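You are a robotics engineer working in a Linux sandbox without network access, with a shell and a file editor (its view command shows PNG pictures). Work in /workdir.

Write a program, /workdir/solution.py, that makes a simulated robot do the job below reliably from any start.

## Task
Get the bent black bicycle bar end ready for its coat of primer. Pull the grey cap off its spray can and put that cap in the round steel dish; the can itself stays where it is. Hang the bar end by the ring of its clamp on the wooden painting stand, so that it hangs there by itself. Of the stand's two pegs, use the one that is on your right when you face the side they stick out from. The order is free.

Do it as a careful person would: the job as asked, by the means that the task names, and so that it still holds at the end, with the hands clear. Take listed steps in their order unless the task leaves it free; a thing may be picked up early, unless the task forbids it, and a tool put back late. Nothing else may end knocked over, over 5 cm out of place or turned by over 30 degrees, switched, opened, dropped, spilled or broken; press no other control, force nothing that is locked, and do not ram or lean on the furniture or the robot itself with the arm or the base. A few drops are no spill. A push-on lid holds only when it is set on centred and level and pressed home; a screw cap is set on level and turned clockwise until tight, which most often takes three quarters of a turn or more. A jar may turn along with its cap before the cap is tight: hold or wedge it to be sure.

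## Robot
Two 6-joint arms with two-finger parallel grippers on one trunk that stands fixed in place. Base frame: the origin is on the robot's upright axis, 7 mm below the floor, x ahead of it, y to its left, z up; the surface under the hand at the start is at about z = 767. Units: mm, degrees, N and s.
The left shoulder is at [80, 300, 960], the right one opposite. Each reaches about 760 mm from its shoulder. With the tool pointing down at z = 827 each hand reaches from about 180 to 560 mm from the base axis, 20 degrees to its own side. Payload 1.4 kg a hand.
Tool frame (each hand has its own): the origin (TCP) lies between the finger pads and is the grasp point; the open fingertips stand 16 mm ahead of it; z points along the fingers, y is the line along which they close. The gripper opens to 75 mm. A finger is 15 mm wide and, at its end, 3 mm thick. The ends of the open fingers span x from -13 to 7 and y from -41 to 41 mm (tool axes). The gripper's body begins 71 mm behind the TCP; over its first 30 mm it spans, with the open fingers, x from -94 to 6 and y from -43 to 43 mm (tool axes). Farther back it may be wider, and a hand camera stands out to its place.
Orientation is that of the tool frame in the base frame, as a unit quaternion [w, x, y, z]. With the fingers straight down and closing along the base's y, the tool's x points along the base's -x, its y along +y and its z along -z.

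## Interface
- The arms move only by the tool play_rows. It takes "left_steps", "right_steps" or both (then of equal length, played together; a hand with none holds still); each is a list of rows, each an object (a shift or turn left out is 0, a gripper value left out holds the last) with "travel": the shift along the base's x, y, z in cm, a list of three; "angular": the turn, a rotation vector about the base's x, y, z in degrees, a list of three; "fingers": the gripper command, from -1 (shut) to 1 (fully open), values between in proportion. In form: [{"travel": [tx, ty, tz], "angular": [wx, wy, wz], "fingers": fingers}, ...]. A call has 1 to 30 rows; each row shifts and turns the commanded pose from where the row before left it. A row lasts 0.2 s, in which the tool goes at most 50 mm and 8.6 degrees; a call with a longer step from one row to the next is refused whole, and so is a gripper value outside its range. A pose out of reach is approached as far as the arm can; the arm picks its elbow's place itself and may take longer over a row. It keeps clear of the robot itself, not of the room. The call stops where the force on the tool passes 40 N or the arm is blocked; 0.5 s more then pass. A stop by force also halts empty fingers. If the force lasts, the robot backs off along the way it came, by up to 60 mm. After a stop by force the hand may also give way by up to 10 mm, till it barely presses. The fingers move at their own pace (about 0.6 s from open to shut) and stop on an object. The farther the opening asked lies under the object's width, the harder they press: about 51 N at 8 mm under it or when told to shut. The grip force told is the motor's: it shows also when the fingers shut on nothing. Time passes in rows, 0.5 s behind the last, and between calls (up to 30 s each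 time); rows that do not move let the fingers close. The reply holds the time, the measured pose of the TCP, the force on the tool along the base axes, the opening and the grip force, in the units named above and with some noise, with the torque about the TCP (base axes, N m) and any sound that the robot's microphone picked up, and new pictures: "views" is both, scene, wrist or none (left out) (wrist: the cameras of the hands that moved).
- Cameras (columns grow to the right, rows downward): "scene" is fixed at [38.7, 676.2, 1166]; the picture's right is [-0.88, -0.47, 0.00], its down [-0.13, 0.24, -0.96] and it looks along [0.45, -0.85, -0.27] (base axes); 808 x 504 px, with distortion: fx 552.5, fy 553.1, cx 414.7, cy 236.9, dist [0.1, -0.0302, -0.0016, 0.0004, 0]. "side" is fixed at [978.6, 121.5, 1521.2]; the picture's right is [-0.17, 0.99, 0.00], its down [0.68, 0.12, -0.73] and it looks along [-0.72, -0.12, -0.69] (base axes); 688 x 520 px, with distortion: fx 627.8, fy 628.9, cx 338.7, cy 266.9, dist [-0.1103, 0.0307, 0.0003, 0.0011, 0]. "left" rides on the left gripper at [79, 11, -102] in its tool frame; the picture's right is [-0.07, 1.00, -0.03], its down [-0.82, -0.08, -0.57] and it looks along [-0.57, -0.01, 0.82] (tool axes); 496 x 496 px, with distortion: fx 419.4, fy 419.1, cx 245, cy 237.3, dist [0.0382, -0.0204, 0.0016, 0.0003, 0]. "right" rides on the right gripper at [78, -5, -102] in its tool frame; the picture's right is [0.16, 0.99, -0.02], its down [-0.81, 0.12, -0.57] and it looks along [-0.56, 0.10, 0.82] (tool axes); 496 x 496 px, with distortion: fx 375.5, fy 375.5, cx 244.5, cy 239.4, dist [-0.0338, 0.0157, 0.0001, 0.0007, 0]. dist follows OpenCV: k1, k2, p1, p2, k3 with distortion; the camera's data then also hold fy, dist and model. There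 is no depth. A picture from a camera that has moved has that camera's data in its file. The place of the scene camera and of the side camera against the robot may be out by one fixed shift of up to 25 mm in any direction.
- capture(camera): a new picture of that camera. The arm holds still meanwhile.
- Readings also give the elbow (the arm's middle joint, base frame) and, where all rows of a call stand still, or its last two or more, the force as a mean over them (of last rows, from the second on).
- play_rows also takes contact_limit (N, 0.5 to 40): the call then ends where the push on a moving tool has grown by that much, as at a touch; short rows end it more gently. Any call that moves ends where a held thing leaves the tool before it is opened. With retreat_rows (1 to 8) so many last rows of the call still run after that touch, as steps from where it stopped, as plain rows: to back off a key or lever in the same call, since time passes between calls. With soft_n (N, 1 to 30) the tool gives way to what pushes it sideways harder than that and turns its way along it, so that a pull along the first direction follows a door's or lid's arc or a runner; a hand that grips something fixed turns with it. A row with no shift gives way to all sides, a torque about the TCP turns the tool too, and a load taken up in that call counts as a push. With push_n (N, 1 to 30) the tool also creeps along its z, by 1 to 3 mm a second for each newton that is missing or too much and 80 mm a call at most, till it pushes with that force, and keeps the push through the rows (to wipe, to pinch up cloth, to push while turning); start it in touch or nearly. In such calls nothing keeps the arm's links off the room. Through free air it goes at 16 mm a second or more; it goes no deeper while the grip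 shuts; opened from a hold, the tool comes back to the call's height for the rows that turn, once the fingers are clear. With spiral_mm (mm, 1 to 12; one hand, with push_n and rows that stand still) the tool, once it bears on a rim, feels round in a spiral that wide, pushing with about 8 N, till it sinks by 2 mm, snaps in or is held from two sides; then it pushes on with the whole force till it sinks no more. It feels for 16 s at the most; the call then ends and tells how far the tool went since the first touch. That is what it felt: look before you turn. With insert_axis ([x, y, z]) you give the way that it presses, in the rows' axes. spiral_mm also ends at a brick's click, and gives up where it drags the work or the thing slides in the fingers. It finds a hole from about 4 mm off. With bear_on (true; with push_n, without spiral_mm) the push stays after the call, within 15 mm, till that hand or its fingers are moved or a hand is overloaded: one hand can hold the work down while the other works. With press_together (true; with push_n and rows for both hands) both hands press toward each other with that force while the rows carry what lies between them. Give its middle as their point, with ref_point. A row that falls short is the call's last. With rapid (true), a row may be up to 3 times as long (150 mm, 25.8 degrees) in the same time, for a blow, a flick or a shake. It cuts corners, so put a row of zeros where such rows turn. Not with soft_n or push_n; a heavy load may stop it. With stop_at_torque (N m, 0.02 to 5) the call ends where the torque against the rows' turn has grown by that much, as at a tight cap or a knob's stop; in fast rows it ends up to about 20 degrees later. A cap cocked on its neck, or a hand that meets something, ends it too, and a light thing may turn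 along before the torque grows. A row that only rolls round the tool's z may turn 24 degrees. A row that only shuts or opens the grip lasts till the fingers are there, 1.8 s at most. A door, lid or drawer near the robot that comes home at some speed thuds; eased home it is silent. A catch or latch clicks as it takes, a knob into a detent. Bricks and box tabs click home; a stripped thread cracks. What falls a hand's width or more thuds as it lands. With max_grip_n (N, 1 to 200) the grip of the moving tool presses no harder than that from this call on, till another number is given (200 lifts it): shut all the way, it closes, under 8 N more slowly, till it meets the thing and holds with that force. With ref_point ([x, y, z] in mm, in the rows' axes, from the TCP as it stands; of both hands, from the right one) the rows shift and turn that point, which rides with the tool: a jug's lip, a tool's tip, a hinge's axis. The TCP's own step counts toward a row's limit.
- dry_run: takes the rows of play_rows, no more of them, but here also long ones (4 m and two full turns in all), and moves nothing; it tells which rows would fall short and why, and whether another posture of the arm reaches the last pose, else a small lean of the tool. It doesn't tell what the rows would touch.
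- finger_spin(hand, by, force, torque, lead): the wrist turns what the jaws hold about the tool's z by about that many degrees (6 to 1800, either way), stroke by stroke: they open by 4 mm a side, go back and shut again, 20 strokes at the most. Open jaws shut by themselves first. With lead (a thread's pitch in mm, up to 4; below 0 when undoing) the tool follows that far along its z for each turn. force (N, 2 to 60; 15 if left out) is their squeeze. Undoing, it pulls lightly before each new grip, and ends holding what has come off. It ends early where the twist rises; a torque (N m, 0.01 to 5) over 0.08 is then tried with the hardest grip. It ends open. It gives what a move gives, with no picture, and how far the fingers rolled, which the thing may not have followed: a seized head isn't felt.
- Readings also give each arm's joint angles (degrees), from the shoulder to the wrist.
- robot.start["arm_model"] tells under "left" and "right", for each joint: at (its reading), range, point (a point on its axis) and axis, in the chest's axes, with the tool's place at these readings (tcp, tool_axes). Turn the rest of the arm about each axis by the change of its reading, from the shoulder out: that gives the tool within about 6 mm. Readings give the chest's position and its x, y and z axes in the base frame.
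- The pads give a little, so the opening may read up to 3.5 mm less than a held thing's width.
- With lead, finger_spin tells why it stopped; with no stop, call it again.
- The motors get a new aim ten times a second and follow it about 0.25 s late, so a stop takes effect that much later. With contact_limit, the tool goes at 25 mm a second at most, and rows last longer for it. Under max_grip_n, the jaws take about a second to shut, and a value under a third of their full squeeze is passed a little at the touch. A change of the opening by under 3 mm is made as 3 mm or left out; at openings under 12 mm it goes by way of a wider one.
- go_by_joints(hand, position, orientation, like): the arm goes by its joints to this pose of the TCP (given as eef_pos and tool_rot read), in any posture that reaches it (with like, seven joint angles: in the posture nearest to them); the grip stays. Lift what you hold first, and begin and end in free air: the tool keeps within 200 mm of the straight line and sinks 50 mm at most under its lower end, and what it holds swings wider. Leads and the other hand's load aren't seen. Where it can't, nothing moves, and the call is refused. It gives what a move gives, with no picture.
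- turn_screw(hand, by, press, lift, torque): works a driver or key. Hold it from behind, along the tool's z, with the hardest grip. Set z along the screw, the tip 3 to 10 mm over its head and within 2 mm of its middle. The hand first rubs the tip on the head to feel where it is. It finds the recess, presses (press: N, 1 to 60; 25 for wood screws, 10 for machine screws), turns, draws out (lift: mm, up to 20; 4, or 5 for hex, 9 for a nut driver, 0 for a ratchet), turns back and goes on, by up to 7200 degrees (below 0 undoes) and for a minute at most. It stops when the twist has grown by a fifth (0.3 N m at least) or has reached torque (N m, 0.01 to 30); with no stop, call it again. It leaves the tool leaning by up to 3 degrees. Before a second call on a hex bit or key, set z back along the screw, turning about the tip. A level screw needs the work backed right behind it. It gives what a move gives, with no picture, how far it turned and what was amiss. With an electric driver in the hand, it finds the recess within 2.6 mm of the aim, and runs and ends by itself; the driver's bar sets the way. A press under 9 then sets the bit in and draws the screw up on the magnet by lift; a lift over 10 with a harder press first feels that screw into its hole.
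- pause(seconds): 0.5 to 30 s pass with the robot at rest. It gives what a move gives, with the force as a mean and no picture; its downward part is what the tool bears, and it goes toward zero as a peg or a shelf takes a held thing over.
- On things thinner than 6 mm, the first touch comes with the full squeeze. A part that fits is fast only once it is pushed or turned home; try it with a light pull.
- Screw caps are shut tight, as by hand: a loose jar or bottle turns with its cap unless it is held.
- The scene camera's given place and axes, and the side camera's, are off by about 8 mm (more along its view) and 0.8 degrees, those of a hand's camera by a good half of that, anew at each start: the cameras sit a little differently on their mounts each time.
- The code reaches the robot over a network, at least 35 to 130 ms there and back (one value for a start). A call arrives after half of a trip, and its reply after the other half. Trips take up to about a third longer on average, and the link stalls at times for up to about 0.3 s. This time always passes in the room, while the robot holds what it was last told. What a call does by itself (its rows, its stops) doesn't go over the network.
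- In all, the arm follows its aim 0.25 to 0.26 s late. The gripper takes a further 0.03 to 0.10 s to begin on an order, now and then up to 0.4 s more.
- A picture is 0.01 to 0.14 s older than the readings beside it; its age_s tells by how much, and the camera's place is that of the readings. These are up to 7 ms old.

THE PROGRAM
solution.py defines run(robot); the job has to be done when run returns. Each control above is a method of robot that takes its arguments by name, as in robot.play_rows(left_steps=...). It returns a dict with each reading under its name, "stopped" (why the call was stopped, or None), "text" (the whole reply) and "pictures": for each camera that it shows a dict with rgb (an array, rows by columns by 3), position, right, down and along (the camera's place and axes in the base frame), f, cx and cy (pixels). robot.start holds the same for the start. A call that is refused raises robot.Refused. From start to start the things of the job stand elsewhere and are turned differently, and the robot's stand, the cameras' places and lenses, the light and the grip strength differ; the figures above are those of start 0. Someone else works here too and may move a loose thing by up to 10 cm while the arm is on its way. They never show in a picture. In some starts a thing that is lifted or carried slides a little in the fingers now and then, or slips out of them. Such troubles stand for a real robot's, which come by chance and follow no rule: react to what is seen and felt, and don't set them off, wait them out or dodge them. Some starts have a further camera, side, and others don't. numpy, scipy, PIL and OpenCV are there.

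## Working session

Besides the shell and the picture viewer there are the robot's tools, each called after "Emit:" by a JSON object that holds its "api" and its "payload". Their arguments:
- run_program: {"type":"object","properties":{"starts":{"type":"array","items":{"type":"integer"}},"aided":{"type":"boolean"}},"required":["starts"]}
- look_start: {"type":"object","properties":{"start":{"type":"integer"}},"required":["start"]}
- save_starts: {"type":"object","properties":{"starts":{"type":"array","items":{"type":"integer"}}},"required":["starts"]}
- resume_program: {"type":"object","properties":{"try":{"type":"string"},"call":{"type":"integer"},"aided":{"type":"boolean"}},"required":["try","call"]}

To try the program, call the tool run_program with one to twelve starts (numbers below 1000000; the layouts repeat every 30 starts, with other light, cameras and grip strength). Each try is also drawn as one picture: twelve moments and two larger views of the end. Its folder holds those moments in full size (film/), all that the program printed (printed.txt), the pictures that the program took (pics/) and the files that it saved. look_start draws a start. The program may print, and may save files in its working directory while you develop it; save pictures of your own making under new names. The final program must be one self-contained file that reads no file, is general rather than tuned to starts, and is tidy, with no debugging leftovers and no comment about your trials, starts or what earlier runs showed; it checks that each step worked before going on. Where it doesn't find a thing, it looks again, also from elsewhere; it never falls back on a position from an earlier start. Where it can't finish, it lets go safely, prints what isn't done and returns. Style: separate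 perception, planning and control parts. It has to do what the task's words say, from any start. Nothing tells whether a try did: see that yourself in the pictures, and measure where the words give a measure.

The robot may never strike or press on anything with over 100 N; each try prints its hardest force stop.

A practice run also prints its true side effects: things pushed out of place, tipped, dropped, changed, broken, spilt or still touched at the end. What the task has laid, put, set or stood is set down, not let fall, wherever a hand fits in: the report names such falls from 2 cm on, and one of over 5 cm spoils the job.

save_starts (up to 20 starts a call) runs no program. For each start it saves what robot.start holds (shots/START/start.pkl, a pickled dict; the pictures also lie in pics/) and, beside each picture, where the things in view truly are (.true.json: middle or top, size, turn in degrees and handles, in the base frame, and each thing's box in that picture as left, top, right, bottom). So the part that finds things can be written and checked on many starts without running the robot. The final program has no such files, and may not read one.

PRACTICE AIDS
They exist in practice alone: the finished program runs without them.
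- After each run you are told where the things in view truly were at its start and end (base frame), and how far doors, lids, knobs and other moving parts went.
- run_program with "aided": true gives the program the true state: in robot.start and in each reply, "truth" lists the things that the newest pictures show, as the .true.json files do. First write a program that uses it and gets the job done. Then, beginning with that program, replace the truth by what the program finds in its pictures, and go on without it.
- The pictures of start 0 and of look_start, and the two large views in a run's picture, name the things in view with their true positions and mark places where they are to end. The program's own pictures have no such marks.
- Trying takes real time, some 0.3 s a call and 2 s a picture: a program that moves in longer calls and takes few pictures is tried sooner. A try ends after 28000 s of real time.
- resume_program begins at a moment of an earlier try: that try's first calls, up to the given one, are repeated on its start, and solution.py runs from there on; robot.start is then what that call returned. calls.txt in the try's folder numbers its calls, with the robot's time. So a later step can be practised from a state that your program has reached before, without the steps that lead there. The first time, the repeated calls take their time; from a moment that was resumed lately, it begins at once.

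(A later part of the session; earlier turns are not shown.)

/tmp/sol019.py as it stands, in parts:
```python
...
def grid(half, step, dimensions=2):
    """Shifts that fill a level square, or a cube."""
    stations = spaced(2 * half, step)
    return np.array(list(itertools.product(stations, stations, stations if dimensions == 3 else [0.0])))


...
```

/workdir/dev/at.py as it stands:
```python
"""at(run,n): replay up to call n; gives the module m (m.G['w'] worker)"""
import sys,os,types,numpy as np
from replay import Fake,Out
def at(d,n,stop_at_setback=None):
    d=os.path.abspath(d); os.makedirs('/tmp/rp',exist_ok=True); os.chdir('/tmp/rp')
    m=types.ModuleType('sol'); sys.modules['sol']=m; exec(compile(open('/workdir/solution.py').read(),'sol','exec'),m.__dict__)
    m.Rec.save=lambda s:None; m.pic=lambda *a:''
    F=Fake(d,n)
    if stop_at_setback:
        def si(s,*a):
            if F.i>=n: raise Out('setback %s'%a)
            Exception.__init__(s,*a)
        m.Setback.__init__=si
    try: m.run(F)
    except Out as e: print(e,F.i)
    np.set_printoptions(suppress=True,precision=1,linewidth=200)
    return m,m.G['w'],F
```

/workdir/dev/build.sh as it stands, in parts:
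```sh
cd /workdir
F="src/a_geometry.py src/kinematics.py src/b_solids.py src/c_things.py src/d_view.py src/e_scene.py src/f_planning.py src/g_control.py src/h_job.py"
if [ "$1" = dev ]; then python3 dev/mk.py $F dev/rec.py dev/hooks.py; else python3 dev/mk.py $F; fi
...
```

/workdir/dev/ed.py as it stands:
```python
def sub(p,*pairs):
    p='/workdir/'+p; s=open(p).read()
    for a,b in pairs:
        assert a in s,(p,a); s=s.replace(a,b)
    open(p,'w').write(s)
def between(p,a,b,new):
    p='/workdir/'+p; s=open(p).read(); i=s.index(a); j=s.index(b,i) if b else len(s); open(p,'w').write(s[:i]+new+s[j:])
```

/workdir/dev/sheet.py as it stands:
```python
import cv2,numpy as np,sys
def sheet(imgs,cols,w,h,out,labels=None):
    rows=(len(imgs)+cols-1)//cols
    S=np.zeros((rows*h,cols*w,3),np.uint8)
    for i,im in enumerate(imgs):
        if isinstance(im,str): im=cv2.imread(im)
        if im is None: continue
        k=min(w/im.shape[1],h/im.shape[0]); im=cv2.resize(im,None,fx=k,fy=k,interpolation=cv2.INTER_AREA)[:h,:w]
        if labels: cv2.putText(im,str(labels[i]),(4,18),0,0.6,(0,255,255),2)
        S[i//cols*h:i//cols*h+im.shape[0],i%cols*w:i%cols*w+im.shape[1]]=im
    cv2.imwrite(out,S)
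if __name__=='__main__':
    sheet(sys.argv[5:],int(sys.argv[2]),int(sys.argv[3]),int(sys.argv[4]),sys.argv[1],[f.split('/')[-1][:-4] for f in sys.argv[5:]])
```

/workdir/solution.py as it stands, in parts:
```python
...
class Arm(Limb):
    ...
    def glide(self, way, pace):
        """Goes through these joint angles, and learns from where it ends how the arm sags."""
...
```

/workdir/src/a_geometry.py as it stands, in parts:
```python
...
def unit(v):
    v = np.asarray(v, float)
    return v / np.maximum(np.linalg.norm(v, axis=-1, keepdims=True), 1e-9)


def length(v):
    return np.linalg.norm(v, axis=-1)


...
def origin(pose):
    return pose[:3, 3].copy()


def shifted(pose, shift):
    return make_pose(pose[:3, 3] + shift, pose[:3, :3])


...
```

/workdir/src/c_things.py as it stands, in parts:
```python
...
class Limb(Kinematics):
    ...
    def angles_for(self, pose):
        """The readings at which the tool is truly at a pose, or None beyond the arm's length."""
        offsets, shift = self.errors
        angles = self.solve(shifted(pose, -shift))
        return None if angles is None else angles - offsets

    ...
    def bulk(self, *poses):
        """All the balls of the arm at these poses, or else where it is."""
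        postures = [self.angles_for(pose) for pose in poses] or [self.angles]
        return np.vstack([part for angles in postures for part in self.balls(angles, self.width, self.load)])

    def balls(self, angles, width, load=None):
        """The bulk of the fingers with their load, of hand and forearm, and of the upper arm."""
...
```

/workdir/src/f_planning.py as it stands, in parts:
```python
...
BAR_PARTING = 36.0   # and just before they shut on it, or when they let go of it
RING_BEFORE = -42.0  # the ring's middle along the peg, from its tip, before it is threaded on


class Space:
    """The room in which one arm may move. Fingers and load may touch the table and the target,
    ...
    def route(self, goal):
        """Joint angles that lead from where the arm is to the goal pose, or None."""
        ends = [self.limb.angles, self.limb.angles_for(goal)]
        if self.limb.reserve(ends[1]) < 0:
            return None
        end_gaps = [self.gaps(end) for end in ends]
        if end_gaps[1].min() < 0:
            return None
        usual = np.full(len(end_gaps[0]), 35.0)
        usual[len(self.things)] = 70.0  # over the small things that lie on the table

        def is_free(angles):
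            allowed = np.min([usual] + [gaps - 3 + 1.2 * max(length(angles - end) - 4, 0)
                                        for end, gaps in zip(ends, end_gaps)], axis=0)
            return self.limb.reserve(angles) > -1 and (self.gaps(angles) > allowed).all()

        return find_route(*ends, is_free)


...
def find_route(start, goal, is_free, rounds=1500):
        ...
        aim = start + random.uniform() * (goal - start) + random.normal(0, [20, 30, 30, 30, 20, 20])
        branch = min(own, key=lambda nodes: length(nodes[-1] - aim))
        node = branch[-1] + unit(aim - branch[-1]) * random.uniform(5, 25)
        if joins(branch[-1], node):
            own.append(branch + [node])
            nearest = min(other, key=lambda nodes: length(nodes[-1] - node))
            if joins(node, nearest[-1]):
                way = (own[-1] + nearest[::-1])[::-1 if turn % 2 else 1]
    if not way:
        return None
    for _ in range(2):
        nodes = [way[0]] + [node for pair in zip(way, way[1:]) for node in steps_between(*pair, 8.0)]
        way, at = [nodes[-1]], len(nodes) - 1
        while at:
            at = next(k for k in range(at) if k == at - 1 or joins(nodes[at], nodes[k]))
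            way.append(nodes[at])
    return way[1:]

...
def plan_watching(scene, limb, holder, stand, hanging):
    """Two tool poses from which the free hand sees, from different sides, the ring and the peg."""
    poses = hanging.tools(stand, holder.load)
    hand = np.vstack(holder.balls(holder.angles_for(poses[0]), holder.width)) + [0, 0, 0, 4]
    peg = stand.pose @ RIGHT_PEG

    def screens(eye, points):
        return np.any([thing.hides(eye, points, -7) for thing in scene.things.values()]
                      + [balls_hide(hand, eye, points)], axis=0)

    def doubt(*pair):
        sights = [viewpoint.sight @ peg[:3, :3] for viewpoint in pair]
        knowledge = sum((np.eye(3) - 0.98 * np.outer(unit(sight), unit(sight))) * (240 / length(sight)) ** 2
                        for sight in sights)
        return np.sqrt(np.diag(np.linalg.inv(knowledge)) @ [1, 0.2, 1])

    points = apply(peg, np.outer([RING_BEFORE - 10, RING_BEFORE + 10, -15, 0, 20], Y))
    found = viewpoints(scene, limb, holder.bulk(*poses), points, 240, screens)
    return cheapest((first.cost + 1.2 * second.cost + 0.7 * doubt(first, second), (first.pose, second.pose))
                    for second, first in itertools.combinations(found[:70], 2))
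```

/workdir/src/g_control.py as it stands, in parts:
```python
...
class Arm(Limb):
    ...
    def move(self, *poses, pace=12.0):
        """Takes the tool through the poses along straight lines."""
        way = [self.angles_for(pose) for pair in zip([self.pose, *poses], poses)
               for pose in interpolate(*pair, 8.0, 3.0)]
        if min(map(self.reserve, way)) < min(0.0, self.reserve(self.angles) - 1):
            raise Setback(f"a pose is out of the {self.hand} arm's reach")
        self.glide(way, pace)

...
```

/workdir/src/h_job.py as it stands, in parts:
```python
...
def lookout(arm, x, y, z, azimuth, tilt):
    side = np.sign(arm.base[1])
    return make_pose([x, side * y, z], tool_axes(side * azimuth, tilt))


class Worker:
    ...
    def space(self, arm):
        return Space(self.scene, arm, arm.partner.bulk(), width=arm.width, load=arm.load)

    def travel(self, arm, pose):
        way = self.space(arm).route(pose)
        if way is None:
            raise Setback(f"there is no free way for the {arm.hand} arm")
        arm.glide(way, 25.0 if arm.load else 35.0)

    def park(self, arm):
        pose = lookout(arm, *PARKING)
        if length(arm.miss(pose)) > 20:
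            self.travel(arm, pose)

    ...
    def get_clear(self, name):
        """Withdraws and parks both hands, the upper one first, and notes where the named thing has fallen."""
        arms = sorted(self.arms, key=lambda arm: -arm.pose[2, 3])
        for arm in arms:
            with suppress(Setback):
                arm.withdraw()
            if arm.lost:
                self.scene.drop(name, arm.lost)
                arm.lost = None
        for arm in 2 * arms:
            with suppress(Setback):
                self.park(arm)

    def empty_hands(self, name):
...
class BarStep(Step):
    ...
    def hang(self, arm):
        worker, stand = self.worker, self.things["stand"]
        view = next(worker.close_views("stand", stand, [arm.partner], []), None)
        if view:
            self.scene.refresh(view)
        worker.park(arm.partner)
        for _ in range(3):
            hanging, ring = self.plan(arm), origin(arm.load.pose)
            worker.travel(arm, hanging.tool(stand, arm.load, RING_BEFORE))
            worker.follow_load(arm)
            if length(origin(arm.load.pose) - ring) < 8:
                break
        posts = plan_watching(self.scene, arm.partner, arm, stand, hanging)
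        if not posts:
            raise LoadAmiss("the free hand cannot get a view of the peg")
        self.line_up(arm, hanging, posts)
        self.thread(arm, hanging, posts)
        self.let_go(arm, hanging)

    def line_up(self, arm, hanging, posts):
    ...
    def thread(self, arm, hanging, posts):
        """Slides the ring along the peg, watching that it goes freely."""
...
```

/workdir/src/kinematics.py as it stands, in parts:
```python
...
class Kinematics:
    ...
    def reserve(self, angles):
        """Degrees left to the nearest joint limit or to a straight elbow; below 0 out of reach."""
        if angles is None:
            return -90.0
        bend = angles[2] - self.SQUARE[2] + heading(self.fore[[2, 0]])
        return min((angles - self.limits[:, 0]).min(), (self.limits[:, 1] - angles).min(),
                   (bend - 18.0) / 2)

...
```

View /workdir/runs/023_start204/film.png

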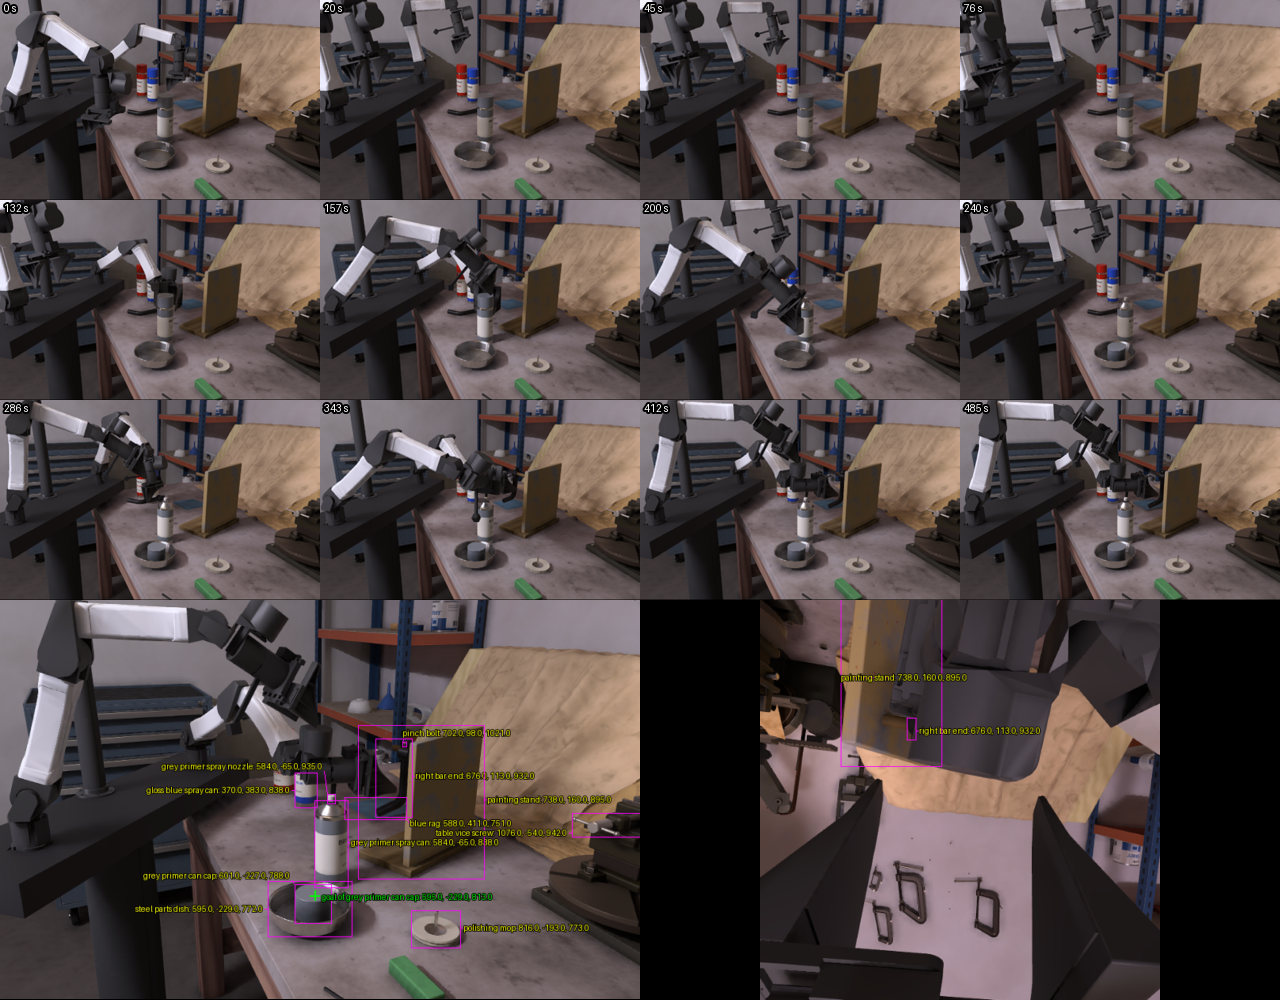

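```bash
cd /workdir/dev && python3 - <<'EOF'
from ed import *
between('src/f_planning.py','''        usual = np.full(len(end_gaps[0]), 35.0)''','''    if not way:
        return None''','''
        def is_free(angles, share):
            usual = np.full(len(end_gaps[0]), 35.0 * share)
            usual[len(self.things)] = 70.0  # over the small things that lie on the table
            allowed = np.min([usual] + [gaps - 3 + 1.2 * share * max(length(angles - end) - 4, 0)
                                        for end, gaps in zip(ends, end_gaps)], axis=0)
            return self.limb.reserve(angles) > -1 and (self.gaps(angles) > allowed).all()

        ways = (find_route(*ends, partial(is_free, share=share)) for share in (1.0, 0.7, 0.5, 0.3))
        return next(filter(None, ways), None)

    def roomier_pose(self):
        """The pose a short shift from where the arm is that leaves it the most room."""
        def crowding(shift):
            way = [self.limb.angles_for(shifted(self.limb.pose, share * shift)) for share in (0.3, 0.6, 1)]
            if min(map(self.limb.reserve, way)) < 0:
                return np.inf
            return sum(np.exp(-self.gaps(angles) / 15).sum() for angles in way)

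        return shifted(self.limb.pose, min(grid(30, 15, dimensions=3), key=crowding))


def steps_between(start, end, step):
    return np.linspace(start, end, int(np.abs(end - start).max() / step) + 2)[1:]


def find_route(start, goal, is_free, rounds=800):
    """Grows a random tree from either end till they meet, then cuts the corners."""
    def joins(first, second):
        return all(map(is_free, steps_between(first, second, 2.5)))

    trees = [[[start]], [[goal]]]
    way = [start, goal] if joins(start, goal) else None
    for _ in range(rounds):
        if way:
            break
        own, other = sorted(trees, key=len)
        aim = start + RANDOM.uniform() * (goal - start) + RANDOM.normal(0, [20, 30, 30, 30, 20, 20])
        branch = min(own, key=lambda nodes: length(nodes[-1] - aim))
        stride = unit(aim - branch[-1]) * RANDOM.uniform(5, 25)
        free = list(itertools.takewhile(is_free, steps_between(branch[-1], branch[-1] + stride, 2.5)))
        if free:
            own.append(branch + free[-1:])
            nearest = min(other, key=lambda nodes: length(nodes[-1] - free[-1]))
            if joins(free[-1], nearest[-1]):
                way = (own[-1] + nearest[::-1])[::1 if own is trees[0] else -1]
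''')
sub('src/f_planning.py',('''RING_BEFORE = -42.0  # the ring's middle along the peg, from its tip, before it is threaded on
''','''RING_BEFORE = -42.0  # the ring's middle along the peg, from its tip, before it is threaded on
RANDOM = np.random.default_rng(0)
'''),
('''    hand = np.vstack(holder.balls(holder.angles_for(poses[0]), holder.width)) + [0, 0, 0, 4]
''','''    hand = np.vstack([part + [0, 0, 0, 4] for pose in poses[:2]
                      for part in holder.balls(holder.angles_for(pose), holder.width)])
'''),
('''holder.bulk(*poses), points''','''holder.bulk(*poses) + [0, 0, 0, 20], points'''))
sub('src/h_job.py',('''        for arm in 2 * arms:
            with suppress(Setback):
                self.park(arm)
''','''        for arm in 3 * arms:
            try:
                self.park(arm)
            except Setback:
                with suppress(Setback):
                    arm.move(self.space(arm).roomier_pose(), pace=8.0)
'''),
('''        self.thread(arm, hanging, posts)
''','''        self.thread(arm, hanging, posts)
        worker.park(arm.partner)
'''))
EOF
cd .. ; sed -n 1,30p src/a_geometry.py; grep -n "def grid" -A6 src/*.py; cat dev/ed.py; cat dev/tplan2.py; sed -n 48,62p src/f_planning.py; sed -n 100,116p src/f_planning.py
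```

```text
import itertools
from contextlib import suppress
from dataclasses import dataclass, replace
from functools import cache, cached_property

import cv2
import numpy as np
from scipy.spatial.distance import cdist
from scipy.spatial.transform import Rotation

# ======================================================================================
# Geometry. Lengths are in mm, angles in degrees, poses are 4 x 4 matrices.
# ======================================================================================

X, Y, Z = np.eye(3)
HANDS = ("left", "right")


def unit(v):
    v = np.asarray(v, float)
    return v / np.maximum(np.linalg.norm(v, axis=-1, keepdims=True), 1e-9)


def length(v):
    return np.linalg.norm(v, axis=-1)


def heading(v):
    return np.degrees(np.arctan2(v[1], v[0]))

src/d_view.py:186:def grid(half, step, dimensions=2):
src/d_view.py-187-    """Shifts that fill a level square, or a cube."""
src/d_view.py-188-    stations = spaced(2 * half, step)
src/d_view.py-189-    return np.array(list(itertools.product(stations, stations, stations if dimensions == 3 else [0.0])))
src/d_view.py-190-
src/d_view.py-191-
src/d_view.py-192-def refine(view, thing, spread, first_pose, frame=np.eye(4)):
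def sub(p,*pairs):
    p='/workdir/'+p; s=open(p).read()
    for a,b in pairs:
        assert a in s,(p,a); s=s.replace(a,b)
    open(p,'w').write(s)
def between(p,a,b,new):
    p='/workdir/'+p; s=open(p).read(); i=s.index(a); j=s.index(b,i) if b else len(s); open(p,'w').write(s[:i]+new+s[j:])
from tplan import *
NM={'can':'grey can','blue':'blue can','red':'red can','bar':'bar end'}
def true_scene(s):
    t=true_things(truth(s)); sc=Scene(); sc.table=t.table; sc.things.update({NM.get(k,k):v for k,v in t.things.items()})
    sc.map_table([types.SimpleNamespace(plainness=lambda p:np.ones(len(p)))]); return sc
d=start(0); L=[Limb(d['arm_model'][h],np.array(d['chest position'])) for h in HANDS]
def gs(l,g): return 'LR'[L.index(l)]+' x%d z%.0f l%d t%d%s'%(g.pose[0,3],g.pose[2,3],round(np.degrees(np.arcsin(g.pose[2,1]))),round(np.degrees(np.arcsin(-g.pose[2,0]))),'' if inverse(g.pose)[0,3]<0 else ' back')
def one(s):
    sc=true_scene(s); o=sc.things; t0=time.time(); out=[s]
    if 'c' in MODE:
        p=plan_uncapping(sc,L,o['grey can'],o['dish']); l,g=p[2:]; l.angles=l.angles_for(g.on(o['grey can'])); l.load=Thing(CAP,inverse(g.pose)@make_pose(Z*CAP_SEAT))
        c=min(c for c,_ in dish_places(sc,l,o['dish'],l.load,l.pose)); out+=['take','LR'[L.index(l)],'dish %.2f'%c]
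        if c>.6: r=plan_relay(sc,l,p[0],o['dish']); out+=['relay',r and r.middle]
        l.load=None
    if 'b' in MODE:
        if 'f' in MODE:
            b=o['bar end']; b.pose=sc.levelled('bar end',Thing(BAR,b.pose@turn_about(BAR.middle,X*180)))
        o['grey can'].shape=BARE_CAN; p=plan_bar(sc,L,o['bar end'],o['stand'],.35)
        if p and 'f' in MODE:
            l,g,_=p; t=L[l is L[0]]; ld=Thing(BAR,inverse(g.pose)); del o['bar end']; P,g2=plan_passing(sc,l,t,ld,o['stand']); Q=P@ld.pose@g2.pose
            l.angles=l.angles_for(P); t.angles=t.angles_for(Q); l.width=52
            out+=[gs(l,g),origin(P),gs(t,g2),'r%d r%d gap%d'%(l.reserve(l.angles),t.reserve(t.angles),gap_between(l.bulk(),t.bulk()))]
            t.load=Thing(BAR,inverse(g2.pose)); c=plan_hanging(sc,t,o['stand'],t.load)[0]; out+=['h%.2f'%c]; p=None
            if c>9:
                o['bar end']=cheapest(putting_places(sc,t,'bar end')); out+=['down',o['bar end'].middle[:2]]; p=plan_bar(sc,L,o['bar end'],o['stand'],.35)
            t.load=None
        if p:
            l,g,place=p
            if place: out+=[gs(l,g),'via',place.middle[:2]]; o['bar end']=place; l,g,_=plan_bar(sc,L,place,o['stand'],9)
            ld=Thing(BAR,inverse(g.pose)); c,H=plan_hanging(sc,l,o['stand'],ld); sp=Space(sc,l,target=o['stand'],width=38,load=ld)
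            q=[l.angles_for(P) for P in H.tools(o['stand'],ld)[:5]]
            out+=[gs(l,g),'c%.2f'%c,H.threading,H.parting,H.twist,H.depth,'r%d g%d f%d'%(min(map(l.reserve,q)),min(sp.gaps(x)[:-1].min() for x in q),min(sp.gaps(x)[-1]/2+2.5 for x in q))]
    return ' '.join(map(str,out))+' %.0fs'%(time.time()-t0)
if __name__=='__main__':
    MODE=sys.argv[1]
    from multiprocessing import Pool
    print(*Pool(2).map(one,list(map(int,sys.argv[2:])) or range(30),1),sep='\n')
        return worst

    def route(self, goal):
        """Joint angles that lead from where the arm is to the goal pose, or None."""
        ends = [self.limb.angles, self.limb.angles_for(goal)]
        if self.limb.reserve(ends[1]) < 0:
            return None
        end_gaps = [self.gaps(end) for end in ends]
        if end_gaps[1].min() < 0:
            return None

        def is_free(angles, share):
            usual = np.full(len(end_gaps[0]), 35.0 * share)
            usual[len(self.things)] = 70.0  # over the small things that lie on the table
            allowed = np.min([usual] + [gaps - 3 + 1.2 * share * max(length(angles - end) - 4, 0)
            own.append(branch + free[-1:])
            nearest = min(other, key=lambda nodes: length(nodes[-1] - free[-1]))
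            if joins(free[-1], nearest[-1]):
                way = (own[-1] + nearest[::-1])[::1 if own is trees[0] else -1]
    if not way:
        return None
    for _ in range(2):
        nodes = [way[0]] + [node for pair in zip(way, way[1:]) for node in steps_between(*pair, 8.0)]
        way, at = [nodes[-1]], len(nodes) - 1
        while at:
            at = next(k for k in range(at) if k == at - 1 or joins(nodes[at], nodes[k]))
            way.append(nodes[at])
    return way[1:]


def cheapest(options):
    """The plan of the (cost, plan) pair that costs least, or None if none is feasible."""
```

```bash
cd /workdir/dev && python3 sheet.py /tmp/s.png 3 400 400 ../runs/023_start208/v30_load.jpg ../runs/023_start208/v31_load.jpg ../runs/023_start184/v29_load.jpg 2>&1 | tail -1; ls ../runs/023_start184 | grep load; cat ../src/e_scene.py
```

```text
v16_load.jpg
v17_load.jpg
v19_load.jpg
v21_load.jpg
v28_load.jpg
v29_load.jpg
v30_load.jpg
v34_load.jpg
v38_load.jpg
v42_load.jpg
from d_view import *

# ======================================================================================
# Perception: finding the things and keeping track of them with the hands' cameras.
# ======================================================================================

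NOMINAL_TABLE = 762.0
WORK_MIDDLE, WORK_HALF = np.array([480.0, 100.0]), 660.0
HOME_GROUND = [(x, side * y) for x, y in ((0, 450), (300, 420), (400, 300)) for side in (1, -1)]
LEEWAY = 120.0  # how far beyond that ground, and the things of the job, a hand may go
CAN_NAMES = ("grey can", "blue can", "red can")
SURE = 0.62  # the support from which a match leaves no doubt

# How far a pose may be out: three shifts and three turns.
UNCALIBRATED = np.array([20, 20, 15, 2.5, 2.5, 10])
ON_TABLE = np.array([7, 7, 3, 1, 1, 4])
LOOSE = np.array([7, 7, 7, 4, 4, 4])
IN_HAND = np.array([4, 2, 4, 2, 5, 2])
ELSEWHERE = np.array([6, 6, 6, 3, 3, 3])
CAMERA_PLAY = np.array([1.2, 1.2, 1.2, 0.3, 0.3, 0.3])

# How far an arm's readings may be out: those of its six joints, and its TCP's at the start.
ARM_ERRORS = np.array([0.4, 0.4, 0.4, 2.5, 2.5, 2.5, 1.5, 1.5, 1.5])


def camera_pose(picture):
    return make_pose(picture["position"], square_axes(picture["right"], picture["down"], picture["along"]))


def calibrate_mount(pictures, mount):
    """The camera's true place on the hand, from where the open fingers show in its pictures."""
    views = [View(picture, mount) for picture in pictures]
    shifts = grid(12.75, 1.5, dimensions=3)
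    scores = sum(edge_scores(view, OpenFingers, np.eye(4), shifts, 3) for view in views)

    def sightings(unknowns):
        pose = nudged(np.eye(4), OpenFingers.middle, unknowns * [4, 4, 4, 0.2, 0.2, 0.2])
        return [(view, OpenFingers, pose) for view in views]

    unknowns = fit_edges(sightings, 6, (8, 5, 3, 2), [make_pose(shifts[scores.argmax()])] * len(views))
    return inverse(sightings(unknowns)[0][2]) @ mount


class HandView(View):
    """A hand camera's picture, without the parts that the hand itself takes up."""

    def __init__(self, picture, limb, angles, width):
        self.limb, self.angles, self.tool = limb, angles, limb.pose_at(angles)
        super().__init__(picture, self.tool @ limb.mount)
        for corners in (*both_fingers(np.vstack([FINGER_OUTLINE, FINGER_ROOT]), width),
                        list(itertools.product((-90, 8), (-95, 95), (-63, -85))),
                        list(itertools.product((0, 8), (-95, 95), (-63, -110)))):
            self.cover(apply(self.tool, corners), 4)

    def relocate(self):
        """Takes up the arm's present calibration."""
        self.tool = self.limb.pose_at(self.angles)
        self.pose = self.tool @ self.limb.mount
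        self.eye = origin(self.pose)

    def table_colours(self):
        cells = self.cells(self.project(grid(160, 8) * [1, 2.5, 1] + [500, 0, NOMINAL_TABLE]))
        return self.rgb[cells][self.clear[cells]]

    @cached_property
    def tones(self):
        """Each pixel's brightness and warmth (red against blue), both relative to the table's."""
        relative = (np.maximum(cv2.GaussianBlur(self.rgb, None, 1.5), 0) + 3) / (self.limb.table_colour + 3)
        return relative.mean(axis=2), np.log(relative[..., 0] / relative[..., 2])

    def plainness(self, points):
        """1 where points of the table show as bare, 0 where they do not, -1 where they are hidden."""
        cells = self.cells(self.project(points))
        bright, warm = (tone[cells] for tone in self.tones)
        plain = (bright > 0.35) & (abs(warm) < 0.25) & (self.edge_map(1).max(axis=0)[cells] < 0.62)
        hidden = np.any([screen.hides(self.eye, points, 8.0) for screen in self.screens], axis=0)
        return np.where(self.clear[cells] & ~hidden, plain, -1)

    def moved(self, tool):
        """The matrix that brings things to where they seem to be if the tool is truly at this pose."""
        return self.tool @ inverse(tool)


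def ramp(values, low, high):
    return np.clip((values - low) / (high - low), 0, 1)


@dataclass
class Kind:
    """What a search needs to know of a thing."""
    shape: Shape
    attitudes: list      # the ways in which it can rest at the origin of a level top
    patches: np.ndarray  # points at which it shows its paint
    paint: callable      # (brightness, warmth) -> 0 to 1
    support: float       # the least support and
    seen: float          # the least share in view at which it counts as found
    spread: np.ndarray   # how far it may be from where it is expected

    def painted(self, view, paint, points):
        cells = view.cells(view.project(points))
        shown = view.clear[cells]
        return (paint[cells] * shown).sum(axis=-1) / np.maximum(shown.sum(axis=-1), 0.4 * len(self.patches))

    def accepts(self, match):
        paint = self.painted(match.view, self.paint(*match.view.tones), apply(match.pose, self.patches))
        return match.support > self.support and match.seen > self.seen and paint > 0.5


def turned_round(poses, step, span=360):
    return [upright((0, 0, 0), yaw) @ pose for pose in poses for yaw in range(0, span, step)]


def lying_bar(roll):
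    axes = rotation(Y * 2) @ rotation(X * roll)
    return make_pose(Z * 16.5 - axes @ BAR.middle * [1, 1, 0], axes)


KINDS = {
    "can": Kind(CAN, [np.eye(4)], np.linspace(Z * 55, Z * 95, 6),
                lambda bright, warm: ramp(bright, 0.3, 0.6) * ramp(abs(warm), 0.6, 0.35), 0.48, 0.35, ON_TABLE),
    "dish": Kind(dish_shape(73), [np.eye(4)], grid(45, 30) + Z * 41,
                 lambda bright, warm: ramp(bright, 0.2, 0.4) * ramp(abs(warm), 0.6, 0.35), 0.56, 0.55, ON_TABLE),
    "stand": Kind(STAND, turned_round([np.eye(4)], 6),
                  np.vstack([grid(150, 75) * [1, 0.5, 1] + Z * 15, grid(130, 87)[:, [0, 2, 1]] + [0, 54, 150]]),
                  lambda bright, warm: ramp(warm, 0.0, 0.22), 0.52, 0.3, ON_TABLE),
    "bar end": Kind(BAR, turned_round([lying_bar(0), lying_bar(180)], 9), BAR.balls[2:, :3],
                    lambda bright, warm: ramp(bright, 0.7, 0.4), 0.55, 0.45, LOOSE),
    "cap": Kind(CAP, [make_pose(Z * CAP_HALF)] + turned_round([make_pose(Z * CAP_RADIUS, rotation(X * 90))], 12, 180),
                grid(18, 18, dimensions=3),
                lambda bright, warm: ramp(bright, 0.15, 0.35) * ramp(abs(warm + 0.2), 0.55, 0.3), 0.58, 0.65, LOOSE),
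}


def highest(hits, count):
    return sorted(hits, key=lambda hit: -hit[0])[:count]


def search(view, kind, centre, half, spread):
    """The matches of a kind of thing that rests within a level square, the best first."""
    paint = kind.paint(*view.tones)
    cell = max(30.0, 0.3 * np.ptp(kind.patches, axis=0).max())
    waist = apply(kind.attitudes[0], kind.patches[0]) * Z
    hits = []
    for spot in centre + grid(half, 2 * cell):
        shifts = grid(cell * 1.1, np.clip(length(spot - view.eye) / 65, cell / 7, cell / 4))
        cells = view.cells(view.project(spot + waist + shifts))
        if spot[0] < 80 or length(spot - view.eye) > 900 or (paint[cells] * view.clear[cells]).mean() < 0.1:
            continue
        here = []
        for pose in (shifted(attitude, spot) for attitude in kind.attitudes):
            painted = kind.painted(view, paint, apply(pose, kind.patches) + shifts[:, None])
            likely = painted > 0.6
            if likely.any():
                scores = edge_scores(view, kind.shape, pose, shifts[likely], 4) * painted[likely]
                here.append((scores.max(), shifted(pose, shifts[likely][scores.argmax()])))
        hits += highest(here, 3)
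    matches = [refine(view, Thing(kind.shape, pose), spread, pose) for score, pose in highest(hits, 9) if score > 0.04]
    return sorted(filter(kind.accepts, matches), key=lambda match: -match.merit)


def can_name(match):
    """Tells the cans apart by the colour of their cap and shoulder."""
    cells = match.view.cells(match.view.project(apply(match.pose, grid(18, 9, dimensions=3) + Z * 180)))
    shown = match.view.clear[cells]
    if shown.sum() < 8:
        return None
    warmth = np.median(match.view.tones[1][cells][shown])
    return "red can" if warmth > 0.45 else "blue can" if warmth < -0.7 else "grey can"


def may_be(match, name):
    return match.shape is not CAN or can_name(match) in (name, None)


def agree(match, other, within):
    """Whether two matches can be of the same thing."""
    return length(match.middle - other.middle) < within and length(difference(match.pose, other.pose)[1]) < within / 3


def agreeing(matches):
    """The best group of sure matches, from more than one picture, that are roughly at one pose."""
    sure = [match for match in matches if match.support > SURE]
    groups = [list({other.view: other for other in sure[::-1] if agree(match, other, 75)}.values())[::-1]
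              for match in sure]
    return max((group for group in groups if len(group) > 1), default=[],
               key=lambda group: sum(match.merit ** 2 for match in group))


class Scene:
    """The table's height and the things on it by name, as last seen."""

    def __init__(self):
        self.table, self.things = NOMINAL_TABLE, {}
        self.ground = cv2.convexHull(np.float32(HOME_GROUND))
        self.spots = np.empty((0, 3))    # places among the things at which something could be laid down
        self.clutter = np.empty((0, 3))  # points round about them that are not known to be bare table

    def leeway(self, point):
        """How far a point is within the ground on which the work is done."""
        return cv2.pointPolygonTest(self.ground, tuple(point[:2]), True) + LEEWAY

    def kind(self, name):
        kind = KINDS["can" if name in CAN_NAMES else name]
        return replace(kind, shape=self.things[name].shape) if name in self.things else kind

    def candidates(self, views, spread):
        """By name, all the matches in the pictures that may be of that thing, the best first."""
        found = {}
        for view, name in itertools.product(views, ("can", "stand", "dish", "bar end")):
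            for match in search(view, self.kind(name), np.r_[WORK_MIDDLE, self.table], WORK_HALF, spread):
                found.setdefault(can_name(match) if name == "can" else name, []).append(match)
        return {name: sorted(matches, key=lambda match: -match.merit) for name, matches in found.items() if name}

    def survey(self, views):
        """Calibrates the arms on the surest matches, then places each thing where the pictures agree best."""
        self.things.clear()
        self.calibrate(views, {name: agreeing(matches) for name, matches in self.candidates(views, UNCALIBRATED).items()})
        self.calibrate(views, {name: self.elect(views, name, matches)
                               for name, matches in self.candidates(views, ON_TABLE).items()})
        if self.things:
            self.map_table(views)

    def elect(self, views, name, candidates):
        """The matches, in all pictures, of the candidate that they bear out best."""
        most, elected = 0.2, []
        for rank, candidate in enumerate(candidates):
            if not any(agree(candidate, better, 25) for better in candidates[:rank]):
                thing = Thing(candidate.shape, self.levelled(name, candidate))
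                matches = [refine(view, thing, ON_TABLE, thing.pose) for view in views
                           if Match(view, thing.shape, thing.pose).seen > 0.25]
                matches = [match for match in matches if may_be(match, name)]
                votes = sum(match.seen * max(match.support - 0.45, -0.12) for match in matches)
                if votes > most:
                    most, elected = votes, [match for match in matches if match.support > 0.5]
        return elected

    def map_table(self, views):
        """Finds where, among the things, the table is bare."""
        feet = [apply(thing.pose, origin(solid.pose))[:2] for thing in self.things.values() for solid in thing.shape.solids]
        hull, self.ground = (cv2.convexHull(np.float32(corners)) for corners in (feet, feet + HOME_GROUND))
        points = np.r_[WORK_MIDDLE, self.table] + grid(WORK_HALF, 10)
        within = np.array([cv2.pointPolygonTest(hull, tuple(point[:2]), True) for point in points])
        bare = (within > -70) & (np.max([view.plainness(points) for view in views], axis=0) != 0)
        self.spots = points[(within > -45) & (np.rint((points - points[0]) / 10) % 3 == 0).all(axis=1)]
        self.clutter = points[~bare & (within > -180)]

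    def sightings(self, view, name, expected, within):
        """The matches of a thing, the best first: at its expected pose or else within a distance of that."""
        thing, kind = Thing(self.kind(name).shape, expected), self.kind(name)
        resting = track(view, Thing(thing.shape, self.levelled(name, thing)), ON_TABLE)
        as_expected = track(view, thing, kind.spread)
        match = resting if resting.merit > as_expected.merit - 0.04 else as_expected
        matches = [match] if match.support > kind.support and match.seen > 0.25 and self.has_room(match) else []
        if not matches or match.support < SURE:
            matches += search(view, kind, np.r_[thing.middle[:2], self.table], within, kind.spread)
            perched = [track(view, Thing(thing.shape, pose), LOOSE) for pose in self.perches(name)]
            matches += [match for match in perched if match.support > 0.58 and match.seen > 0.45]
        return sorted((match for match in matches if may_be(match, name) and self.has_room(match)),
                      key=lambda match: length(match.middle - thing.middle) / 2000 - match.merit)

    def has_room(self, match):
        """Whether a match is on the work's ground and, if of the cap, is not a part of a can's body."""
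        walls = [self.things[name].pose @ CAN_WALL.pose for name in CAN_NAMES if name in self.things]
        return self.leeway(match.middle) > 0 and (
            match.shape is not CAP or all(CAN_WALL.distance(apply(inverse(wall), match.middle)) > 18 for wall in walls))

    def update(self, view, name):
        """Looks for a thing where it was last seen, then round about. Tells if it is found."""
        matches = self.sightings(view, name, self.things[name].pose, 130)
        if matches:
            self.things[name].pose = matches[0].pose
        return bool(matches)

    def drop(self, name, thing):
        """Notes where a thing that has come loose in the air has likeliest come to rest."""
        near = [pose for pose in self.perches(name) if length((origin(pose) - origin(thing.pose)) * [1, 1, 0.2]) < 25]
        self.things[name] = Thing(thing.shape, near[0] if near else self.levelled(name, thing))

    def perches(self, name):
        """The poses off the table in which a thing may come to rest."""
        stand, can, dish = map(self.things.get, ("stand", "grey can", "dish"))
        if name == "bar end" and stand:
            return [shifted(ring_on_peg(stand, depth, 0), -Z * PEG_PLAY) for depth in (51, 33, 69, 15)]
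        if name == "cap":
            sides = [0 * X] + [far * bearing(way) for far, step in ((10, 90), (20, 45)) for way in range(0, 360, step)]
            askew = [can.pose @ make_pose(Z * CAP_SEAT + side, rotation(1.45 * np.cross(Z, side))) for side in sides]
            return askew + [dish.pose @ shifted(pose, Z * DISH_FLOOR) for pose in KINDS["cap"].attitudes[::2]]
        return []

    def refresh(self, view):
        """Follows up the tall things that the picture should show where they were, but does not."""
        for name, thing in self.things.items():
            if thing.shape in (CAN, STAND) and Match(view, thing.shape, thing.pose).seen > 0.5 \
                    and track(view, thing, ON_TABLE).support < 0.4:
                found = search(view, self.kind(name), np.r_[thing.middle[:2], self.table], 150, ON_TABLE)
                thing.pose = next((match.pose for match in found if match.support > 0.65
                                   and (match.shape is STAND or can_name(match) == name)), thing.pose)

    def calibrate(self, views, groups):
        """From each thing's group of matches, places the things and the table and finds the arms' errors."""
        groups = {name: group for name, group in groups.items() if group}
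        pairs = [(name, match) for name, group in groups.items() for match in group]
        if not pairs:
            return
        limbs = list(dict.fromkeys(view.limb for view in views))
        sizes = {**dict.fromkeys(groups, 3), **dict.fromkeys(views, 6), **dict.fromkeys(limbs, 9)}
        ends = 2 + np.cumsum(list(sizes.values()))
        slots = {key: slice(end - size, end) for (key, size), end in zip(sizes.items(), ends)}
        resting = {name: self.levelled(name, group[0]) for name, group in groups.items()}

        def errors(limb, unknowns):
            offsets, shift = np.split(unknowns[slots[limb]] * ARM_ERRORS, [6])
            return offsets, shift + origin(limb.tool) - origin(limb.forward(limb.at + offsets)[2])

        def placed(name, unknowns):
            values = np.insert(unknowns[slots[name]] * [30, 30, 10], 2, [0, 0, 0])
            return shifted(nudged(resting[name], groups[name][0].shape.middle, values), Z * 10 * unknowns[0])

        def sightings(unknowns):
            sized = {"dish": np.diag([1 + 0.06 * unknowns[1]] * 3 + [1])}
            poses = {name: placed(name, unknowns) @ sized.get(name, np.eye(4)) for name in groups}
            tools = {view: view.limb.pose_at(view.angles, errors(view.limb, unknowns)) for view in views}
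            moves = {view: view.moved(nudged(tools[view], np.zeros(3), unknowns[slots[view]] * CAMERA_PLAY))
                     for view in views}
            return [(match.view, match.shape, moves[match.view] @ poses[name]) for name, match in pairs]

        best = fit_edges(sightings, ends[-1], (8, 5, 3, 3), [match.pose for _, match in pairs])
        self.table += 10 * best[0]
        for limb in limbs:
            limb.errors = errors(limb, best)
        self.things.clear()
        for name, group in groups.items():
            shape = group[0].shape
            if name == "dish":
                shape = dish_shape(shape.solids[0].radius * (1 + 0.06 * best[1]))
            self.things[name] = Thing(shape, placed(name, best))
        for view in views:
            view.relocate()
            view.screens = list(self.things.values())

    def levelled(self, name, thing):
        """The thing's pose as it must be if it rests squarely on the table."""
        attitude = max(self.kind(name).attitudes, key=lambda attitude: attitude[2, :3] @ thing.pose[2, :3])
        turn = thing.pose[:3, :3] @ attitude[:3, :3].T
        pose = upright(Z * self.table, heading(turn[:, 0])) @ attitude
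        return shifted(pose, (thing.middle - apply(pose, thing.shape.middle)) * [1, 1, 0])


def gripped_axis(load):
    """The point nearest to the fingertips on the axis of a held thing, and that axis."""
    tips = Z * 8
    rod = min(load.shape.solids, key=lambda rod: rod.distance(apply(inverse(load.pose @ rod.pose), tips)))
    axis, middle = (load.pose @ rod.pose)[:3, 2:].T
    return middle + axis * (axis @ (tips - middle)), axis


def slid_matches(view, load):
    """Matches of a held thing that may have slid and turned a good way between the fingers."""
    pivot, axis = gripped_axis(load)
    shifts, hits = grid(20, 2)[:, [0, 2, 1]] @ view.tool[:3, :3].T, []
    for pitch, roll in itertools.product(range(-48, 49, 4), range(-36, 37, 6) if load.shape is BAR else [0]):
        pose = view.tool @ turn_about(pivot, Y * pitch) @ turn_about(pivot, axis * roll) @ load.pose
        scores = edge_scores(view, load.shape, pose, shifts, 7)
        hits.append((scores.max(), shifted(pose, shifts[scores.argmax()])))
    return [refine(view, Thing(load.shape, inverse(view.tool) @ pose), IN_HAND, pose, view.tool)
            for _, pose in highest(hits, 6)]


def track_load(view, load):
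    """Follows the held thing in the hand's own picture, if it has plainly slid.
    Gives False if the picture should show it but does not."""
    match = Match(view, load.shape, view.tool @ load.pose)
    if match.seen < 0.08:
        return True
    for rival in (refine(view, load, IN_HAND, match.pose, view.tool), track(view, load, IN_HAND, view.tool)):
        if rival.support > match.support + 0.08:
            match = rival
    if match.support < SURE:
        rival = max(slid_matches(view, load), key=lambda rival: rival.support)
        if rival.support > max(match.support + 0.12, 0.58):
            match = rival
    if match.support > 0.4:
        load.pose = inverse(view.tool) @ match.pose
    return match.support > 0.4


def relate_ring_to_peg(own_view, other_views, load, stand):
    """Corrects the held bar end's pose and the stand's, as they are for the hand that holds it,
    with that hand's picture and the other hand's. Tells how many of the latter showed both."""
    held = Thing(BAR, own_view.tool @ load.pose)
    matches = [Match(own_view, BAR, held.pose), track(own_view, stand, ELSEWHERE * [1, 1, 1, 0.3, 0.3, 0.3])]
    matches = [match for match in matches if match.support > 0.4]
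    witnesses = []
    for view in other_views:
        pair = [track(view, held, ELSEWHERE), track(view, stand, ELSEWHERE * [1, 1, 1, 0.3, 0.3, 0.3])]
        if min(match.support for match in pair) > 0.35:
            matches += pair
            witnesses.append(view)
    if not witnesses:
        return 0

    def corrected(unknowns):
        return (nudged(load.pose, BAR.middle, unknowns[:6] * IN_HAND),
                nudged(stand.pose, origin(RIGHT_PEG), unknowns[6:12] * [4, 4, 4, 1, 1, 1]))

    def sightings(unknowns):
        in_hand, standing = corrected(unknowns)
        poses = {BAR: own_view.tool @ in_hand, STAND: standing}
        moves = {view: view.moved(nudged(view.tool, np.zeros(3), play * 3 * CAMERA_PLAY))
                 for view, play in zip(witnesses, unknowns[12:].reshape(-1, 6))}
        return [(match.view, match.shape, moves.get(match.view, np.eye(4)) @ poses[match.shape])
                for match in matches]

    load.pose, stand.pose = corrected(
        fit_edges(sightings, 12 + 6 * len(witnesses), (5, 4, 3, 3), [match.pose for match in matches]))
    return len(witnesses)
```

```bash
cd /workdir/dev && cp ../solution.py /tmp/old_sol.py && python3 - <<'EOF'
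from ed import *
sub('src/a_geometry.py',('cache, cached_property','cache, cached_property, partial'))
sub('src/h_job.py',('arm.glide(way, 25.0 if arm.load else 35.0)','arm.glide(way, 22.0 if arm.load or len(way) > 1 else 35.0)'))
EOF
cat > /tmp/t3.py <<'EOF'
import sys,time; sys.path.insert(0,'/workdir/dev'); sys.path.insert(0,'/workdir/src')
from at import *
import f_planning as P
for run,n in (('023_start209',141),('023_start204',132)):
    m,w,F=at('/workdir/runs/'+run,n,True)
    P.STAND=m.STAND
    for a in w.arms:
        sp=P.Space(w.scene,a,a.partner.bulk(),width=a.width,load=a.load)
        for k in range(3):
            t=time.time(); way=sp.route(m.lookout(a,*m.PARKING))
            if way:
                g=np.array([sp.gaps(x) for pr in zip([a.angles,*way],way) for x in m.steps_between(*pr,1.0)]); print(a.hand,len(way),g.min(0),'%.0fs'%(time.time()-t))
            else: print(a.hand,None,time.time()-t)
        t=time.time(); p=sp.roomier_pose(); print('roomier',m.origin(p)-m.origin(a.pose),sp.gaps(a.angles),sp.gaps(a.angles_for(p)),time.time()-t)
EOF
python3 /tmp/t3.py
```

```text
setback there is no free way for the left arm 141
left 3 [119.3 184.4  24.1  25.7 119.4 145.5  24.3 149.4 112.6 210.2  55.2 259.1] 1s
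left 3 [125.5 189.7  30.3  28.7 108.3 133.5  26.2 149.4 108.3 218.7  55.2 260. ] 1s
left 3 [124.7 189.   24.7  21.2 119.8 146.2  20.5 150.  111.3 212.5  55.2 257.2] 1s
roomier [-22.5  -7.5  -7.5] [393.4 472.1  31.4  30.6 117.7 144.8  24.1 225.6 107.5 218.8 243.5 269.4] [402.2 482.9  23.9  33.9  96.1 122.4  44.2 227.9 100.  227.6 242.5 255.5] 0.16274237632751465
right 1 [797.7 883.1 384.3 391.7 259.5 273.  452.3 150.8 279.8 194.2  52.  269.5] 0s
right 1 [797.7 883.1 384.3 391.7 259.5 273.  452.3 150.8 279.8 194.2  52.  269.5] 0s
right 1 [797.7 883.1 384.3 391.7 259.5 273.  452.3 150.8 279.8 194.2  52.  269.5] 0s
roomier [ 22.5 -22.5   7.5] [797.4 882.7 382.8 390.7 257.6 271.1 451.4 148.8 277.7 192.7  52.5 269.4] [813.6 898.4 397.7 390.8 270.4 284.6 454.  167.4 285.2 160.9  63.1 283.4] 0.16283726692199707
setback the left arm did not finish a move: left hand out of reach, approached as far as the arm can 132
left 2 [ 69.5 100.9  29.1  26.5 159.3 193.3  18.  150.5  63.1 103.6  53.8  18.6] 2s
left 3 [ 67.2 100.6  29.2  32.3 159.5 193.4  17.6 150.5  63.3 108.8  53.8  18.2] 2s
left 2 [ 68.  101.   28.8  31.  159.1 193.1  17.6 150.5  63.4 114.8  53.8  19.9] 2s
roomier [-22.5   7.5 -22.5] [231.4 295.4  26.6  48.6 156.9 190.9  18.8 223.9  62.6 215.8 245.2  20.4] [232.2 302.8  20.3  72.1 164.5 201.8  22.6 229.4  40.1 239.2 242.5  28.6] 0.18867897987365723
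right 1 [408.2 518.4 135.6 197.9 271.5 256.7 222.8 150.7 294.8 194.1  53.6  21.8] 0s
right 1 [408.2 518.4 135.6 197.9 271.5 256.7 222.8 150.7 294.8 194.1  53.6  21.8] 0s
right 1 [408.2 518.4 135.6 197.9 271.5 256.7 222.8 150.7 294.8 194.1  53.6  21.8] 0s
roomier [-22.5 -22.5  22.5] [399.8 510.2 136.4 192.3 292.2 290.4 214.7 234.6 306.3 316.5 225.5  20.4] [422.5 527.6 165.  227.6 319.1 315.2 252.4 237.7 328.8 326.  220.1  51.7] 0.1946113109588623
```

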